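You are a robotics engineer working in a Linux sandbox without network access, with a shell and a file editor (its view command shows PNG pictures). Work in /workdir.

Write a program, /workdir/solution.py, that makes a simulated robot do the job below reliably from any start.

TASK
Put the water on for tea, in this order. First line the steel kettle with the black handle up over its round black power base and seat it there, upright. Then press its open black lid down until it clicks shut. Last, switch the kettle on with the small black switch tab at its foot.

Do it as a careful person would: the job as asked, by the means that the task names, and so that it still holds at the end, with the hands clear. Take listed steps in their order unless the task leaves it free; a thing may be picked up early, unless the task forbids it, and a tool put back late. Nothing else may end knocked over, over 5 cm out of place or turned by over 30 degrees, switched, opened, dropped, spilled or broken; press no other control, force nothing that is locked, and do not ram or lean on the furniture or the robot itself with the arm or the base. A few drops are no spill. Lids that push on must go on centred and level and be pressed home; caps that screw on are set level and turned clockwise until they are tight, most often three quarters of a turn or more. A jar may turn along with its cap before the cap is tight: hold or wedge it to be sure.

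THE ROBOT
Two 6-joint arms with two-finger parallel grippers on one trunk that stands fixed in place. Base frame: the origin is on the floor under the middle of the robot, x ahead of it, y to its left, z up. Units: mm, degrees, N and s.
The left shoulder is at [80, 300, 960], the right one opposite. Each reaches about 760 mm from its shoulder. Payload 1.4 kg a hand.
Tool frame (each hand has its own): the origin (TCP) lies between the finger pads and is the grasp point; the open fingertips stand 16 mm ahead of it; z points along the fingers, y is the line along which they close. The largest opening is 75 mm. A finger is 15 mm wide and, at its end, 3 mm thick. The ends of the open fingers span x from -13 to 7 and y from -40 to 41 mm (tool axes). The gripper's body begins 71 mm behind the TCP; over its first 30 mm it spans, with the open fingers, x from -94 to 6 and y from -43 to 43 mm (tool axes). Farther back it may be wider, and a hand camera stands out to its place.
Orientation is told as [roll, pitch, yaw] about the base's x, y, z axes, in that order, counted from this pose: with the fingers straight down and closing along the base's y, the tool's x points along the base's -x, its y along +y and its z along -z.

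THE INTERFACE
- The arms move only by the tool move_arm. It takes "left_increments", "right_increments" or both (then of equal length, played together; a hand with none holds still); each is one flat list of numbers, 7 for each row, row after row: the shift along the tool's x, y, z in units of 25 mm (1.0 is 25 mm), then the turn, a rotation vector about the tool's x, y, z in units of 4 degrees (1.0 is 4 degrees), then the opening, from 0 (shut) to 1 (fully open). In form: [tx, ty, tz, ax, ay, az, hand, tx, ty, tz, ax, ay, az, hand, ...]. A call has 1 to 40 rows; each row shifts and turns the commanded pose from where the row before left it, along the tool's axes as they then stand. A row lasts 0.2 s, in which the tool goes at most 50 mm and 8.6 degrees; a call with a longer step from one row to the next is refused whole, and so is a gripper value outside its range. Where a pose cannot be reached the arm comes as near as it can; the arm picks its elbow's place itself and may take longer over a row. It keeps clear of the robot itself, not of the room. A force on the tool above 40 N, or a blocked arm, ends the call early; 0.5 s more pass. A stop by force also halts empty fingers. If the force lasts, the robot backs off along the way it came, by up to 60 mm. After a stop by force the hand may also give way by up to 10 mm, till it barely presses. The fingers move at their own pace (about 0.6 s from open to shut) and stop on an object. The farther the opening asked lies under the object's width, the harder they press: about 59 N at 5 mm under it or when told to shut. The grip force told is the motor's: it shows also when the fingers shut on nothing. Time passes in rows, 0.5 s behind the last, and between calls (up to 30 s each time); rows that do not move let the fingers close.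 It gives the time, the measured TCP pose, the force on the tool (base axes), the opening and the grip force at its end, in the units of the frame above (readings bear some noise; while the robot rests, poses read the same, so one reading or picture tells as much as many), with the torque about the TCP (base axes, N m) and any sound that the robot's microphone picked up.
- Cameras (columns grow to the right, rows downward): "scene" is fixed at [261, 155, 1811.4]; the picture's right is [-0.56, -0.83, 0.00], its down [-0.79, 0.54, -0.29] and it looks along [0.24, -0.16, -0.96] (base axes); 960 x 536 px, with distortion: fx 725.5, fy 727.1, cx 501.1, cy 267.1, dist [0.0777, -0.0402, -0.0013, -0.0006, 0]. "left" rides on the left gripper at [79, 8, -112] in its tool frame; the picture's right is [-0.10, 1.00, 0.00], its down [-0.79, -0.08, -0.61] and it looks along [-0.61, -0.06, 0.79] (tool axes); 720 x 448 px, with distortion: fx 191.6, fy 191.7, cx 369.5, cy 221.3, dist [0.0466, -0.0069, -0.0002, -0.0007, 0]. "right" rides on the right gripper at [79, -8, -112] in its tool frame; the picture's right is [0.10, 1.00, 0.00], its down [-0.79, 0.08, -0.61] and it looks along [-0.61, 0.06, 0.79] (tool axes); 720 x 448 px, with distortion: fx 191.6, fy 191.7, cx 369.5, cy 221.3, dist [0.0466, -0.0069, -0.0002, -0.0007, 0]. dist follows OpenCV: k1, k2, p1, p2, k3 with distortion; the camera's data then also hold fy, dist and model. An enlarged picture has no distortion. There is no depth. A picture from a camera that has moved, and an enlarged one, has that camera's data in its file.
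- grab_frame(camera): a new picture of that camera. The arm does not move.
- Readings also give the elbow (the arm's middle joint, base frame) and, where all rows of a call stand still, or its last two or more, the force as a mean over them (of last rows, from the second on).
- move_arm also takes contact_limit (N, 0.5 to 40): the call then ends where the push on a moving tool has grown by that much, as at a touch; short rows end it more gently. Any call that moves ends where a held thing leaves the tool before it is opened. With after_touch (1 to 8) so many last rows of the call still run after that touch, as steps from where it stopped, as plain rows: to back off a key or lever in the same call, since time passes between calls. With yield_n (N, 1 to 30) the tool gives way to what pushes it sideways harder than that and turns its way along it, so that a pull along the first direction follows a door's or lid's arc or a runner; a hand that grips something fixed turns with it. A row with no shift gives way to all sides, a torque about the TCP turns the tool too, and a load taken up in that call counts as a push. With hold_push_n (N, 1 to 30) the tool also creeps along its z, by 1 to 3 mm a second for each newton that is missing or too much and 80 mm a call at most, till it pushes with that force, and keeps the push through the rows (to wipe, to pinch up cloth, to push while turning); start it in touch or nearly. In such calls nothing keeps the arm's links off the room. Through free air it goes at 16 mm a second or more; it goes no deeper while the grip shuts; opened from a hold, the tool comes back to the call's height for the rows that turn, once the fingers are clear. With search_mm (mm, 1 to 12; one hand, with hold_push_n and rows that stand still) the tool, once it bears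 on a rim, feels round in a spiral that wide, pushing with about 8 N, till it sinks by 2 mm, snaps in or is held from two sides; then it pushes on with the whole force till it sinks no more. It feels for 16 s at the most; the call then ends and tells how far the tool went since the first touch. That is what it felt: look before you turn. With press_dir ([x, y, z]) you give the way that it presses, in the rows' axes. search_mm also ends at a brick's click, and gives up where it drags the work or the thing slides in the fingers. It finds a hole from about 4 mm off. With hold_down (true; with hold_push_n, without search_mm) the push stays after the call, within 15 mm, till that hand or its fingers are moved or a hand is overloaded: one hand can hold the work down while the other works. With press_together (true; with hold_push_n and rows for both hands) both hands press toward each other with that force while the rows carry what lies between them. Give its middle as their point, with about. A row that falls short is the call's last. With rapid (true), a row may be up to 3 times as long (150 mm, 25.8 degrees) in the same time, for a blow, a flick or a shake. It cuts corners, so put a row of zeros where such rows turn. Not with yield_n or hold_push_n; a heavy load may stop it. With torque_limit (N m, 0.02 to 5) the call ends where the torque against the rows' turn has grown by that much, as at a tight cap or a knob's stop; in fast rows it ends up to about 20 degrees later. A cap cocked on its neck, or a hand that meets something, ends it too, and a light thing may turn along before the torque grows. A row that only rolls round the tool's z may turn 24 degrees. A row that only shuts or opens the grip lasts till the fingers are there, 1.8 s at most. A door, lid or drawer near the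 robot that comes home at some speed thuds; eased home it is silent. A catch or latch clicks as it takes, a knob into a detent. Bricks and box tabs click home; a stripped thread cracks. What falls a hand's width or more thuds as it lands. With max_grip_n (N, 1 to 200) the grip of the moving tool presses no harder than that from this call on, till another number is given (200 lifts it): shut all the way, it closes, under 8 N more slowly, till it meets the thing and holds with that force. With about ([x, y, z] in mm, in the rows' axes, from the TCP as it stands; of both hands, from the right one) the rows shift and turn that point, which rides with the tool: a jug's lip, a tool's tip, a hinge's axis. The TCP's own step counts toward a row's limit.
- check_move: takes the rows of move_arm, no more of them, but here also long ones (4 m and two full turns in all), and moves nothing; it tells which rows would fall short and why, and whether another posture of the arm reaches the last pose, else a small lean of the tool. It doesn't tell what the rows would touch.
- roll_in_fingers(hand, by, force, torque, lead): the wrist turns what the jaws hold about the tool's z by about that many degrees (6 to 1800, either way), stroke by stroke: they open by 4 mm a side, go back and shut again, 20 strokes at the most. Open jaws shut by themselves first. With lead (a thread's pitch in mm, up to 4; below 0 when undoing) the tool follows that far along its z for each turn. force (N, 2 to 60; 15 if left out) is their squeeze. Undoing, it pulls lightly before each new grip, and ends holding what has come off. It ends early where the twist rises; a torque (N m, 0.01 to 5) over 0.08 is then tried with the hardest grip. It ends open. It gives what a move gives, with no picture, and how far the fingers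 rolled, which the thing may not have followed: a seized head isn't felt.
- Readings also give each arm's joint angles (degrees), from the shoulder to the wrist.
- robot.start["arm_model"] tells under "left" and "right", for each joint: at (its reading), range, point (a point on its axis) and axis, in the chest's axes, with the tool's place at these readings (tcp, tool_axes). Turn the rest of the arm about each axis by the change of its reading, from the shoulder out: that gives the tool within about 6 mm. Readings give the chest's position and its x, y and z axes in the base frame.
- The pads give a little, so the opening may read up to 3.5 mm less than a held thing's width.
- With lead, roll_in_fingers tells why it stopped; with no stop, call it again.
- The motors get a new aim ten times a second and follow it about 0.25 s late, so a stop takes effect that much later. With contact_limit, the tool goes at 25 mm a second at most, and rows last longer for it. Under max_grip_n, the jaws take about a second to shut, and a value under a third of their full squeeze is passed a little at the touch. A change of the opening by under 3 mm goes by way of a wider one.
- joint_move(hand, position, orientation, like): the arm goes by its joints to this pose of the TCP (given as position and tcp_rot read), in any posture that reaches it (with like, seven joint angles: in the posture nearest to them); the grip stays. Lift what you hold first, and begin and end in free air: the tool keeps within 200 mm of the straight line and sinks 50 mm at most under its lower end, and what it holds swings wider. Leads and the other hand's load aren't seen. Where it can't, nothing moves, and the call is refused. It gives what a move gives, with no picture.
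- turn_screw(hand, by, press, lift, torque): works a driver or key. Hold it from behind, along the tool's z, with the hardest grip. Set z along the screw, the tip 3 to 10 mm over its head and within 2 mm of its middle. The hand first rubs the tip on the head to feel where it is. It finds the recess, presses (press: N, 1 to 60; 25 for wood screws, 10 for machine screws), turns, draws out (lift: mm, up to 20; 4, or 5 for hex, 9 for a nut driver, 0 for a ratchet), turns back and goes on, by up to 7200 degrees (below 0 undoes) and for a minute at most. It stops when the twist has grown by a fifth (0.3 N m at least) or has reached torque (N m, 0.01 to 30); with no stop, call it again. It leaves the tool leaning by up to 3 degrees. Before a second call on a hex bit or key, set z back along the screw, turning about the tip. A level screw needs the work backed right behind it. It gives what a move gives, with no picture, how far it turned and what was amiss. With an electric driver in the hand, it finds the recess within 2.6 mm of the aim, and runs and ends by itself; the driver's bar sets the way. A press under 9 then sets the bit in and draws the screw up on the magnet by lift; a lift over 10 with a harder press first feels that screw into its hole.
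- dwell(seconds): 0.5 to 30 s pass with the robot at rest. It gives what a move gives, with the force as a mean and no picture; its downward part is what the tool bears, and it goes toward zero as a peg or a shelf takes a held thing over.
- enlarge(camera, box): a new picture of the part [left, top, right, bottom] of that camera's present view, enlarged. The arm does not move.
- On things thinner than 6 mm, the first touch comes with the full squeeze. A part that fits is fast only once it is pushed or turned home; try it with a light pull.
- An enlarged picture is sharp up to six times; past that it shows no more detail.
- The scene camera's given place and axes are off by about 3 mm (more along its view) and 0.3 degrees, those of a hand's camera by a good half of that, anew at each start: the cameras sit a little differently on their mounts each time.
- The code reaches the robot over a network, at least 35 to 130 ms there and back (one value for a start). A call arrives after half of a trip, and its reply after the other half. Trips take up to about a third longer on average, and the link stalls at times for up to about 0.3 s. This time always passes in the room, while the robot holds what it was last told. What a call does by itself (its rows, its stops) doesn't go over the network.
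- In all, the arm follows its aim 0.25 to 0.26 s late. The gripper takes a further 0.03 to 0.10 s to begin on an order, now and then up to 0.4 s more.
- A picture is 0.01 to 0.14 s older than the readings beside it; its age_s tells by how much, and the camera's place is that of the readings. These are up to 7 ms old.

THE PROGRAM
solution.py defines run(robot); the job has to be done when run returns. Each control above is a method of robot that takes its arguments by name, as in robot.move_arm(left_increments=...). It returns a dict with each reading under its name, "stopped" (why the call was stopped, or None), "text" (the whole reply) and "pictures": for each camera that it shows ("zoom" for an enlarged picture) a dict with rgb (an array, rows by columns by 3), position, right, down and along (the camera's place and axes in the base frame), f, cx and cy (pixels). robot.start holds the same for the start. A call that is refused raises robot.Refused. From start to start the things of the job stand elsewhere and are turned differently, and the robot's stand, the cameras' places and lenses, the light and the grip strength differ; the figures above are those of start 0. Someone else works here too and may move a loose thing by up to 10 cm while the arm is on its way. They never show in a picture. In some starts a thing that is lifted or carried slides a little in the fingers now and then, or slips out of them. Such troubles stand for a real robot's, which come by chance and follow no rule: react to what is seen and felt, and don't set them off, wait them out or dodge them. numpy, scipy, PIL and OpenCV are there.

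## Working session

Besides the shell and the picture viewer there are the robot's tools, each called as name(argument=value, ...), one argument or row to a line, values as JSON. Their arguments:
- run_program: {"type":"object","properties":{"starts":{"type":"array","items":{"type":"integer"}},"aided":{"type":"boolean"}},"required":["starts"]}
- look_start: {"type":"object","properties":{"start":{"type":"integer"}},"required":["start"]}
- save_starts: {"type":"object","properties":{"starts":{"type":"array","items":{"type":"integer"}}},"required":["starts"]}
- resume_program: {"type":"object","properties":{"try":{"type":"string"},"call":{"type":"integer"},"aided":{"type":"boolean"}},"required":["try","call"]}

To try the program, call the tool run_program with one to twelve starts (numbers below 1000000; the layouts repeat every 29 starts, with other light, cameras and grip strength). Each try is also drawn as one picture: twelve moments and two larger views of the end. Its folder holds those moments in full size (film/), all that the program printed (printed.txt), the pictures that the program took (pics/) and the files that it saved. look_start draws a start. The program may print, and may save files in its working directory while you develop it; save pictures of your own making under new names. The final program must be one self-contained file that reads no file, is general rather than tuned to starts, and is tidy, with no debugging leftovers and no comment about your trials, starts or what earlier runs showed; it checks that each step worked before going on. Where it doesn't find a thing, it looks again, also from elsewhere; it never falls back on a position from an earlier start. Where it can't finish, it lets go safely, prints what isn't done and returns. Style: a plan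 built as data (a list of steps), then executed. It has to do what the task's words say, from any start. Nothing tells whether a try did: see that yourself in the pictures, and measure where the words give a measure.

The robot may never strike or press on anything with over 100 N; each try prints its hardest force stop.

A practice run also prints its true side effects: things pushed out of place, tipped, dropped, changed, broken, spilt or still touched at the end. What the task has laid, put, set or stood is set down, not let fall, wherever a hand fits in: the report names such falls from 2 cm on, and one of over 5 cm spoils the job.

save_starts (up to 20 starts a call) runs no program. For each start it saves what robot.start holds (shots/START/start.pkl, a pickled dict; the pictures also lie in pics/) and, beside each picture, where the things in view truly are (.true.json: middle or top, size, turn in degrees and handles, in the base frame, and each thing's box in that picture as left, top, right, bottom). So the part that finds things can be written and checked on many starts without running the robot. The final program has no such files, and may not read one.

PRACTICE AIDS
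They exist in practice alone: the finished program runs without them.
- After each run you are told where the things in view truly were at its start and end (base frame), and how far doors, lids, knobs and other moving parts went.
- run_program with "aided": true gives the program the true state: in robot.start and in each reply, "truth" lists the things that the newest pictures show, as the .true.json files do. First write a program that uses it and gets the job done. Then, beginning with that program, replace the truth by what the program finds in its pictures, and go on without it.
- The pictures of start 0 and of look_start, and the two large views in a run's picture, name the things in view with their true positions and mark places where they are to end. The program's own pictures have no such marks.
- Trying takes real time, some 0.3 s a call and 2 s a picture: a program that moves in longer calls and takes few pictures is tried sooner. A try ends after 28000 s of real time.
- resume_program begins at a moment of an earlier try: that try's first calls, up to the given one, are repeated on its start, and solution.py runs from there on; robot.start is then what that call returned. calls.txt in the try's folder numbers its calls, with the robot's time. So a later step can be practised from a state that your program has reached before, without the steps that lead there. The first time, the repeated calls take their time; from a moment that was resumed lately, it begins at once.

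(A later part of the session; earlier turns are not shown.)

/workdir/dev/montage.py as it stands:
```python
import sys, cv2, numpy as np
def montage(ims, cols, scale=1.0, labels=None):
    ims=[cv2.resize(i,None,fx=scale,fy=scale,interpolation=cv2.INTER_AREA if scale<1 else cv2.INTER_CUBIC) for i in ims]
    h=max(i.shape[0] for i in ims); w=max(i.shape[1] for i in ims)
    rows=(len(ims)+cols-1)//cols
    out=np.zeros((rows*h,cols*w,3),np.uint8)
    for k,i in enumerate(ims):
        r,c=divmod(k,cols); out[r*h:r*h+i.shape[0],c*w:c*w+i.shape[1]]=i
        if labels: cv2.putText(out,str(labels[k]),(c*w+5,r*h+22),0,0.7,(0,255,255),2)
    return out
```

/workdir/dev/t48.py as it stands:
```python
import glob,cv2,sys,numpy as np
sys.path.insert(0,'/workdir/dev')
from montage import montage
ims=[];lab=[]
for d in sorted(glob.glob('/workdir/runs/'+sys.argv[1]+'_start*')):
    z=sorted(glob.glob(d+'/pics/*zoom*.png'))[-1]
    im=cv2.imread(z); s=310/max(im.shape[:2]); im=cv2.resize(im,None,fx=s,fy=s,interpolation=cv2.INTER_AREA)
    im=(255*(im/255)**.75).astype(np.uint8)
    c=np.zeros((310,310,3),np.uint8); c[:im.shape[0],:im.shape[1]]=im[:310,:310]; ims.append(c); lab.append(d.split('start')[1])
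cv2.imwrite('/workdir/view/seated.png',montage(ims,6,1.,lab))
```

View /workdir/runs/066_start156/film.png

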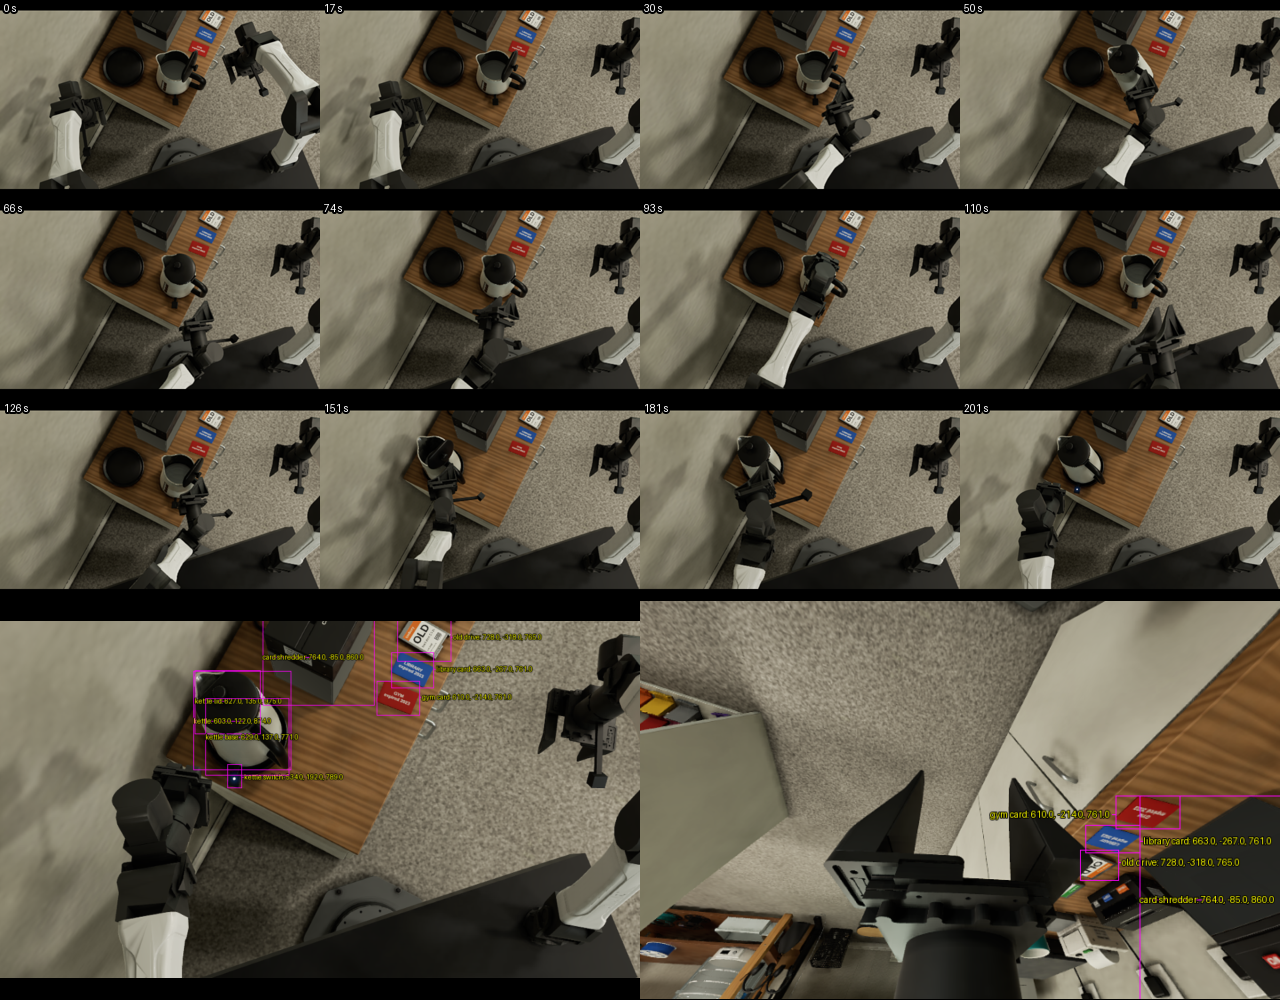

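run_program(
  starts=[157,158,159,160,161,162,163,164,174,175,176,177],
)

```text
start 157: the program ran to its end; ended at 110 s after 114 calls; force stops 0; side effects: none; picture: runs/067_start157/film.png
truly, at the start (base frame, mm): kettle middle [507.0, 47.0, 858.0], turned -147.0 degrees; kettle base top [726.0, 223.0, 777.0], turned 121.0 degrees; kettle lid middle [489.0, 34.0, 1016.0], turned to 81.8 degrees (shut 0.0, open 82.0); kettle switch middle [434.0, 114.0, 782.0], turned to 0.0 degrees (shut 0.0, open 14.0); gym card middle [669.0, -132.0, 761.0], turned -130.0 degrees; kettle base middle [726.0, 223.0, 771.0], turned -149.0 degrees; library card middle [722.0, -185.0, 761.0], turned -135.0 degrees; old drive middle [799.0, -247.0, 765.0], turned -50.0 degrees
truly, at the end (base frame, mm): kettle middle [703.0, 202.0, 874.0], turned -141.0 degrees; kettle lid middle [725.0, 219.0, 975.0], turned to -0.0 degrees (shut 0.0, open 82.0); kettle switch middle [625.0, 261.0, 789.0], turned to 14.0 degrees (shut 0.0, open 14.0); kettle base middle [726.0, 223.0, 771.0], turned -149.0 degrees; card shredder middle [834.0, -14.0, 860.0], turned -45.0 degrees
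truly, parts that move: kettle lid turns from 0 (shut) to 82 (open) degrees: 81.8 at the start, -0 to 81.9 on the way, -0 at the end; kettle switch turns from 0 (shut) to 14 (open) degrees: 0 at the start, 0 to 14 on the way, 14 at the end; card shredder power button slides from 0 (shut) to 2 (open) mm: -0 at the start, -0 to -0 on the way, -0 at the end
The kettle is on its base, shut and switched on.

start 158: the program ran to its end; ended at 107 s after 114 calls; force stops 0; side effects: none; picture: runs/067_start158/film.png
truly, at the start (base frame, mm): kettle middle [547.0, -68.0, 858.0], turned -135.0 degrees; kettle base top [682.0, 150.0, 777.0], turned 148.0 degrees; kettle lid middle [532.0, -84.0, 1016.0], turned to 81.8 degrees (shut 0.0, open 82.0); kettle switch middle [462.0, -17.0, 782.0], turned to 0.0 degrees (shut 0.0, open 14.0); gym card middle [665.0, -198.0, 761.0], turned -130.0 degrees; kettle base middle [682.0, 150.0, 771.0], turned -122.0 degrees; library card middle [718.0, -251.0, 761.0], turned -135.0 degrees; old drive middle [799.0, -318.0, 765.0], turned -50.0 degrees; card shredder power button middle [822.0, -182.0, 930.0], slid to -0.0 (shut 0.0, open 2.0)
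truly, at the end (base frame, mm): kettle middle [656.0, 131.0, 874.0], turned -148.0 degrees; kettle lid middle [679.0, 146.0, 975.0], turned to -0.0 degrees (shut 0.0, open 82.0); kettle switch middle [584.0, 199.0, 789.0], turned to 14.0 degrees (shut 0.0, open 14.0); kettle base middle [682.0, 150.0, 771.0], turned -122.0 degrees; gym card middle [665.0, -198.0, 761.0], turned -130.0 degrees; library card middle [718.0, -251.0, 761.0], turned -135.0 degrees
truly, parts that move: kettle lid turns from 0 (shut) to 82 (open) degrees: 81.8 at the start, -0 to 81.9 on the way, -0 at the end; kettle switch turns from 0 (shut) to 14 (open) degrees: 0 at the start, 0 to 14 on the way, 14 at the end; card shredder power button slides from 0 (shut) to 2 (open) mm: -0 at the start, -0 to -0 on the way, -0 at the end; drive dock erase button slides from 0 (shut) to 2 (open) mm: -0 at the start, -0 to -0 on the way, -0 at the end
The kettle is on its base, shut and switched on.

start 159: the program ran to its end; ended at 114 s after 111 calls; force stops 0; side effects: none; picture: runs/067_start159/film.png
truly, at the start (base frame, mm): kettle middle [509.0, -101.0, 858.0], turned -135.0 degrees; kettle base top [672.0, 139.0, 777.0], turned -5.0 degrees; kettle lid middle [494.0, -116.0, 1016.0], turned to 81.8 degrees (shut 0.0, open 82.0); kettle switch middle [424.0, -49.0, 782.0], turned to 0.0 degrees (shut 0.0, open 14.0); gym card middle [626.0, -231.0, 761.0], turned -130.0 degrees; library card middle [680.0, -284.0, 761.0], turned -135.0 degrees; kettle base middle [672.0, 139.0, 771.0], turned 85.0 degrees; old drive middle [764.0, -354.0, 765.0], turned -50.0 degrees; card shredder power button middle [787.0, -217.0, 930.0], slid to -0.0 (shut 0.0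, open 2.0); card shredder middle [799.0, -120.0, 860.0], turned -45.0 degrees
truly, at the end (base frame, mm): kettle middle [645.0, 121.0, 874.0], turned -149.0 degrees; kettle lid middle [670.0, 135.0, 975.0], turned to -0.0 degrees (shut 0.0, open 82.0); kettle switch middle [576.0, 191.0, 789.0], turned to 14.0 degrees (shut 0.0, open 14.0); kettle base middle [672.0, 139.0, 771.0], turned 85.0 degrees; gym card middle [626.0, -231.0, 761.0], turned -130.0 degrees; library card middle [680.0, -284.0, 761.0], turned -135.0 degrees; old drive middle [764.0, -354.0, 765.0], turned -50.0 degrees
truly, parts that move: kettle lid turns from 0 (shut) to 82 (open) degrees: 81.8 at the start, -0 to 81.9 on the way, -0 at the end; kettle switch turns from 0 (shut) to 14 (open) degrees: 0 at the start, 0 to 14 on the way, 14 at the end; card shredder power button slides from 0 (shut) to 2 (open) mm: -0 at the start, -0 to -0 on the way, -0 at the end
The kettle is on its base, shut and switched on.

start 160: the program ran to its end; ended at 145 s after 164 calls; force stops 0; side effects: none; picture: runs/067_start160/film.png
truly, at the start (base frame, mm): kettle middle [517.0, 24.0, 858.0], turned 131.0 degrees; kettle base top [683.0, 240.0, 777.0], turned -122.0 degrees; kettle lid middle [502.0, 40.0, 1016.0], turned to 81.8 degrees (shut 0.0, open 82.0); kettle switch middle [574.0, 105.0, 782.0], turned to 0.0 degrees (shut 0.0, open 14.0); kettle base middle [683.0, 240.0, 771.0], turned -32.0 degrees; gym card middle [677.0, -65.0, 761.0], turned -130.0 degrees; library card middle [730.0, -118.0, 761.0], turned -135.0 degrees; old drive middle [799.0, -247.0, 765.0], turned -50.0 degrees
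truly, at the end (base frame, mm): kettle middle [659.0, 219.0, 874.0], turned -140.0 degrees; kettle lid middle [681.0, 237.0, 975.0], turned to -0.0 degrees (shut 0.0, open 82.0); kettle switch middle [579.0, 277.0, 789.0], turned to 14.0 degrees (shut 0.0, open 14.0); kettle base middle [683.0, 240.0, 771.0], turned -32.0 degrees
truly, parts that move: kettle lid turns from 0 (shut) to 82 (open) degrees: 81.8 at the start, -0 to 82 on the way, -0 at the end; kettle switch turns from 0 (shut) to 14 (open) degrees: 0 at the start, 0 to 14 on the way, 14 at the end; card shredder power button slides from 0 (shut) to 2 (open) mm: -0 at the start, -0 to -0 on the way, -0 at the end
The kettle is on its base, shut and switched on.

start 161: the program ran to its end; ended at 106 s after 113 calls; force stops 0; side effects: none; picture: runs/067_start161/film.png
truly, at the start (base frame, mm): kettle middle [546.0, -49.0, 858.0], turned -159.0 degrees; kettle base top [725.0, 182.0, 777.0], turned -45.0 degrees; kettle lid middle [526.0, -57.0, 1016.0], turned to 81.8 degrees (shut 0.0, open 82.0); kettle switch middle [488.0, 32.0, 782.0], turned to 0.0 degrees (shut 0.0, open 14.0); gym card middle [668.0, -201.0, 761.0], turned -130.0 degrees; library card middle [721.0, -254.0, 761.0], turned -135.0 degrees; kettle base middle [725.0, 182.0, 771.0], turned 46.0 degrees; old drive middle [799.0, -318.0, 765.0], turned -50.0 degrees; card shredder power button middle [822.0, -182.0, 930.0], slid to -0.0 (shut 0.0, open 2.0)
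truly, at the end (base frame, mm): kettle middle [700.0, 164.0, 874.0], turned -144.0 degrees; kettle lid middle [723.0, 180.0, 975.0], turned to -0.0 degrees (shut 0.0, open 82.0); kettle switch middle [625.0, 227.0, 789.0], turned to 14.0 degrees (shut 0.0, open 14.0); kettle base middle [725.0, 182.0, 771.0], turned 45.0 degrees; gym card middle [668.0, -201.0, 761.0], turned -130.0 degrees; library card middle [721.0, -254.0, 761.0], turned -135.0 degrees
truly, parts that move: kettle lid turns from 0 (shut) to 82 (open) degrees: 81.8 at the start, -0 to 81.9 on the way, -0 at the end; kettle switch turns from 0 (shut) to 14 (open) degrees: 0 at the start, 0 to 14 on the way, 14 at the end; card shredder power button slides from 0 (shut) to 2 (open) mm: -0 at the start, -0 to -0 on the way, -0 at the end
The kettle is on its base, shut and switched on.

start 162: the program ran to its end; ended at 107 s after 116 calls; force stops 0; side effects: none; picture: runs/067_start162/film.png
truly, at the start (base frame, mm): kettle middle [546.0, -67.0, 858.0], turned -135.0 degrees; kettle base top [690.0, 211.0, 777.0], turned 40.0 degrees; kettle lid middle [531.0, -83.0, 1016.0], turned to 81.8 degrees (shut 0.0, open 82.0); kettle switch middle [461.0, -16.0, 782.0], turned to 0.0 degrees (shut 0.0, open 14.0); gym card middle [664.0, -197.0, 761.0], turned -130.0 degrees; kettle base middle [690.0, 211.0, 771.0], turned 130.0 degrees; library card middle [717.0, -250.0, 761.0], turned -135.0 degrees; card shredder power button middle [822.0, -182.0, 930.0], slid to -0.0 (shut 0.0, open 2.0)
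truly, at the end (base frame, mm): kettle middle [666.0, 191.0, 874.0], turned -142.0 degrees; kettle lid middle [689.0, 207.0, 975.0], turned to -0.0 degrees (shut 0.0, open 82.0); kettle switch middle [590.0, 252.0, 789.0], turned to 14.0 degrees (shut 0.0, open 14.0); kettle base middle [690.0, 211.0, 771.0], turned 130.0 degrees; gym card middle [664.0, -197.0, 761.0], turned -130.0 degrees; library card middle [717.0, -250.0, 761.0], turned -135.0 degrees
truly, parts that move: kettle lid turns from 0 (shut) to 82 (open) degrees: 81.8 at the start, -0 to 82 on the way, -0 at the end; kettle switch turns from 0 (shut) to 14 (open) degrees: 0 at the start, 0 to 14 on the way, 14 at the end; card shredder power button slides from 0 (shut) to 2 (open) mm: -0 at the start, -0 to -0 on the way, -0 at the end; drive dock erase button slides from 0 (shut) to 2 (open) mm: -0 at the start, -0 to -0 on the way, -0 at the end
The kettle is on its base, shut and switched on.

start 163: the program ran to its end; ended at 120 s after 116 calls; force stops 0; side effects: none; picture: runs/067_start163/film.png
truly, at the start (base frame, mm): kettle middle [519.0, -54.0, 858.0], turned 130.0 degrees; kettle base top [701.0, 134.0, 777.0], turned 137.0 degrees; kettle lid middle [505.0, -38.0, 1016.0], turned to 81.8 degrees (shut 0.0, open 82.0); kettle switch middle [578.0, 26.0, 782.0], turned to 0.0 degrees (shut 0.0, open 14.0); gym card middle [664.0, -197.0, 761.0], turned -130.0 degrees; library card middle [717.0, -250.0, 761.0], turned -135.0 degrees; kettle base middle [701.0, 134.0, 771.0], turned -134.0 degrees; old drive middle [799.0, -318.0, 765.0], turned -50.0 degrees; card shredder power button middle [822.0, -182.0, 930.0], slid to -0.0 (shut 0.0,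 open 2.0)
truly, at the end (base frame, mm): kettle middle [673.0, 118.0, 874.0], turned -148.0 degrees; kettle lid middle [697.0, 132.0, 975.0], turned to -0.0 degrees (shut 0.0, open 82.0); kettle switch middle [603.0, 187.0, 789.0], turned to 14.0 degrees (shut 0.0, open 14.0); kettle base middle [701.0, 134.0, 771.0], turned -134.0 degrees; gym card middle [664.0, -197.0, 761.0], turned -130.0 degrees; library card middle [717.0, -250.0, 761.0], turned -135.0 degrees; card shredder middle [834.0, -85.0, 860.0], turned -45.0 degrees
truly, parts that move: kettle lid turns from 0 (shut) to 82 (open) degrees: 81.8 at the start, -0 to 82 on the way, -0 at the end; kettle switch turns from 0 (shut) to 14 (open) degrees: 0 at the start, 0 to 14 on the way, 14 at the end; card shredder power button slides from 0 (shut) to 2 (open) mm: -0 at the start, -0 to -0 on the way, -0 at the end
The kettle is on its base, shut and switched on.

start 164: the program ran to its end; ended at 98 s after 109 calls; force stops 0; side effects: none; picture: runs/067_start164/film.png
truly, at the start (base frame, mm): kettle middle [484.0, -41.0, 858.0], turned 149.0 degrees; kettle base top [660.0, 155.0, 777.0], turned 63.0 degrees; kettle lid middle [465.0, -31.0, 1016.0], turned to 81.8 degrees (shut 0.0, open 82.0); kettle switch middle [513.0, 54.0, 782.0], turned to 0.0 degrees (shut 0.0, open 14.0); gym card middle [581.0, -185.0, 761.0], turned -130.0 degrees; library card middle [634.0, -238.0, 761.0], turned -135.0 degrees; kettle base middle [660.0, 155.0, 771.0], turned 153.0 degrees; old drive middle [764.0, -354.0, 765.0], turned -50.0 degrees; card shredder power button middle [787.0, -217.0, 930.0], slid to -0.0 (shut 0.0, open 2.0); card shredder middle [799.0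, -120.0, 860.0], turned -45.0 degrees
truly, at the end (base frame, mm): kettle middle [633.0, 138.0, 874.0], turned -148.0 degrees; kettle base top [660.0, 155.0, 777.0], turned 63.0 degrees; kettle lid middle [656.0, 153.0, 975.0], turned to -0.0 degrees (shut 0.0, open 82.0); kettle switch middle [561.0, 206.0, 789.0], turned to 14.0 degrees (shut 0.0, open 14.0); kettle base middle [660.0, 155.0, 771.0], turned 153.0 degrees; gym card middle [581.0, -185.0, 761.0], turned -130.0 degrees; library card middle [634.0, -238.0, 761.0], turned -135.0 degrees; old drive middle [764.0, -354.0, 765.0], turned -50.0 degrees
truly, parts that move: kettle lid turns from 0 (shut) to 82 (open) degrees: 81.8 at the start, -0 to 81.9 on the way, -0 at the end; kettle switch turns from 0 (shut) to 14 (open) degrees: 0 at the start, 0 to 14 on the way, 14 at the end; card shredder power button slides from 0 (shut) to 2 (open) mm: -0 at the start, -0 to -0 on the way, -0 at the end
The kettle is on its base, shut and switched on.

start 174: the program ran to its end; ended at 221 s after 214 calls; force stops 0; side effects: none; picture: runs/067_start174/film.png
truly, at the start (base frame, mm): kettle middle [522.0, -43.0, 858.0], turned -135.0 degrees; kettle base top [627.0, 175.0, 777.0], turned -145.0 degrees; kettle lid middle [507.0, -58.0, 1016.0], turned to 81.8 degrees (shut 0.0, open 82.0); kettle switch middle [436.0, 9.0, 782.0], turned to 0.0 degrees (shut 0.0, open 14.0); kettle base middle [627.0, 175.0, 771.0], turned -55.0 degrees; gym card middle [639.0, -173.0, 761.0], turned -130.0 degrees; library card middle [692.0, -226.0, 761.0], turned -135.0 degrees; card shredder power button middle [787.0, -146.0, 930.0], slid to -0.0 (shut 0.0, open 2.0)
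truly, at the end (base frame, mm): kettle middle [601.0, 155.0, 874.0], turned -146.0 degrees; kettle lid middle [625.0, 170.0, 975.0], turned to -0.0 degrees (shut 0.0, open 82.0); kettle switch middle [529.0, 221.0, 789.0], turned to 14.0 degrees (shut 0.0, open 14.0); kettle base middle [627.0, 175.0, 771.0], turned -55.0 degrees; gym card middle [639.0, -173.0, 761.0], turned -130.0 degrees; library card middle [692.0, -226.0, 761.0], turned -135.0 degrees
truly, parts that move: kettle lid turns from 0 (shut) to 82 (open) degrees: 81.8 at the start, -0 to 82 on the way, -0 at the end; kettle switch turns from 0 (shut) to 14 (open) degrees: 0 at the start, 0 to 14 on the way, 14 at the end; card shredder power button slides from 0 (shut) to 2 (open) mm: -0 at the start, -0 to -0 on the way, -0 at the end; drive dock erase button slides from 0 (shut) to 2 (open) mm: -0 at the start, -0 to -0 on the way, -0 at the end
While trying to seat the kettle on its base: the kettle has slid in the fingers.
The kettle is on its base, shut and switched on.

start 175: the program ran to its end; ended at 112 s after 124 calls; force stops 0; side effects: none; picture: runs/067_start175/film.png
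truly, at the start (base frame, mm): kettle middle [494.0, -86.0, 858.0], turned -135.0 degrees; kettle base top [718.0, 118.0, 777.0], turned 172.0 degrees; kettle lid middle [479.0, -102.0, 1016.0], turned to 81.8 degrees (shut 0.0, open 82.0); kettle switch middle [409.0, -35.0, 782.0], turned to 0.0 degrees (shut 0.0, open 14.0); gym card middle [612.0, -216.0, 761.0], turned -130.0 degrees; library card middle [665.0, -269.0, 761.0], turned -135.0 degrees; kettle base middle [718.0, 118.0, 771.0], turned -98.0 degrees; old drive middle [799.0, -389.0, 765.0], turned -50.0 degrees
truly, at the end (base frame, mm): kettle middle [691.0, 100.0, 874.0], turned -149.0 degrees; kettle lid middle [715.0, 114.0, 975.0], turned to -0.0 degrees (shut 0.0, open 82.0); kettle switch middle [621.0, 169.0, 789.0], turned to 14.0 degrees (shut 0.0, open 14.0); kettle base middle [718.0, 118.0, 771.0], turned -98.0 degrees; gym card middle [612.0, -216.0, 761.0], turned -130.0 degrees; library card middle [665.0, -269.0, 761.0], turned -135.0 degrees
truly, parts that move: kettle lid turns from 0 (shut) to 82 (open) degrees: 81.8 at the start, -0 to 81.9 on the way, -0 at the end; kettle switch turns from 0 (shut) to 14 (open) degrees: 0 at the start, 0 to 14 on the way, 14 at the end; card shredder power button slides from 0 (shut) to 2 (open) mm: -0 at the start, -0 to -0 on the way, -0 at the end
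The kettle is on its base, shut and switched on.

start 176: the program ran to its end; ended at 108 s after 118 calls; force stops 0; side effects: none; picture: runs/067_start176/film.png
truly, at the start (base frame, mm): kettle middle [516.0, -70.0, 858.0], turned -176.0 degrees; kettle base top [709.0, 127.0, 777.0], turned -25.0 degrees; kettle lid middle [494.0, -72.0, 1016.0], turned to 81.8 degrees (shut 0.0, open 82.0); kettle switch middle [485.0, 25.0, 782.0], turned to 0.0 degrees (shut 0.0, open 14.0); gym card middle [676.0, -208.0, 761.0], turned -130.0 degrees; library card middle [729.0, -261.0, 761.0], turned -135.0 degrees; kettle base middle [709.0, 127.0, 771.0], turned 65.0 degrees
truly, at the end (base frame, mm): kettle middle [682.0, 108.0, 874.0], turned -149.0 degrees; kettle lid middle [706.0, 122.0, 975.0], turned to -0.0 degrees (shut 0.0, open 82.0); kettle switch middle [613.0, 179.0, 789.0], turned to 14.0 degrees (shut 0.0, open 14.0); kettle base middle [709.0, 127.0, 771.0], turned 65.0 degrees; gym card middle [676.0, -208.0, 761.0], turned -130.0 degrees; library card middle [729.0, -261.0, 761.0], turned -135.0 degrees
truly, parts that move: kettle lid turns from 0 (shut) to 82 (open) degrees: 81.8 at the start, -0 to 81.9 on the way, -0 at the end; kettle switch turns from 0 (shut) to 14 (open) degrees: 0 at the start, 0 to 14 on the way, 14 at the end; card shredder power button slides from 0 (shut) to 2 (open) mm: -0 at the start, -0 to -0 on the way, -0 at the end
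The kettle is on its base, shut and switched on.

start 177: the program ran to its end; ended at 112 s after 111 calls; force stops 0; side effects: none; picture: runs/067_start177/film.png
truly, at the start (base frame, mm): kettle middle [550.0, 77.0, 858.0], turned -149.0 degrees; kettle base top [733.0, 267.0, 777.0], turned -125.0 degrees; kettle lid middle [532.0, 66.0, 1016.0], turned to 81.8 degrees (shut 0.0, open 82.0); kettle switch middle [480.0, 148.0, 782.0], turned to 0.0 degrees (shut 0.0, open 14.0); gym card middle [665.0, -127.0, 761.0], turned -130.0 degrees; kettle base middle [733.0, 267.0, 771.0], turned -35.0 degrees; library card middle [718.0, -180.0, 761.0], turned -135.0 degrees; old drive middle [799.0, -247.0, 765.0], turned -50.0 degrees
truly, at the end (base frame, mm): kettle middle [710.0, 244.0, 874.0], turned -138.0 degrees; kettle lid middle [731.0, 263.0, 975.0], turned to -0.0 degrees (shut 0.0, open 82.0); kettle switch middle [628.0, 299.0, 789.0], turned to 14.0 degrees (shut 0.0, open 14.0); kettle base middle [733.0, 267.0, 771.0], turned -35.0 degrees
truly, parts that move: kettle lid turns from 0 (shut) to 82 (open) degrees: 81.8 at the start, -0 to 81.9 on the way, -0 at the end; kettle switch turns from 0 (shut) to 14 (open) degrees: 0 at the start, 0 to 14 on the way, 14 at the end; card shredder power button slides from 0 (shut) to 2 (open) mm: -0 at the start, -0 to -0 on the way, -0 at the end
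The kettle is on its base, shut and switched on.
```

```bash
cd /workdir; python3 dev/t48.py '06[67]'
```

```text
(no output)
```

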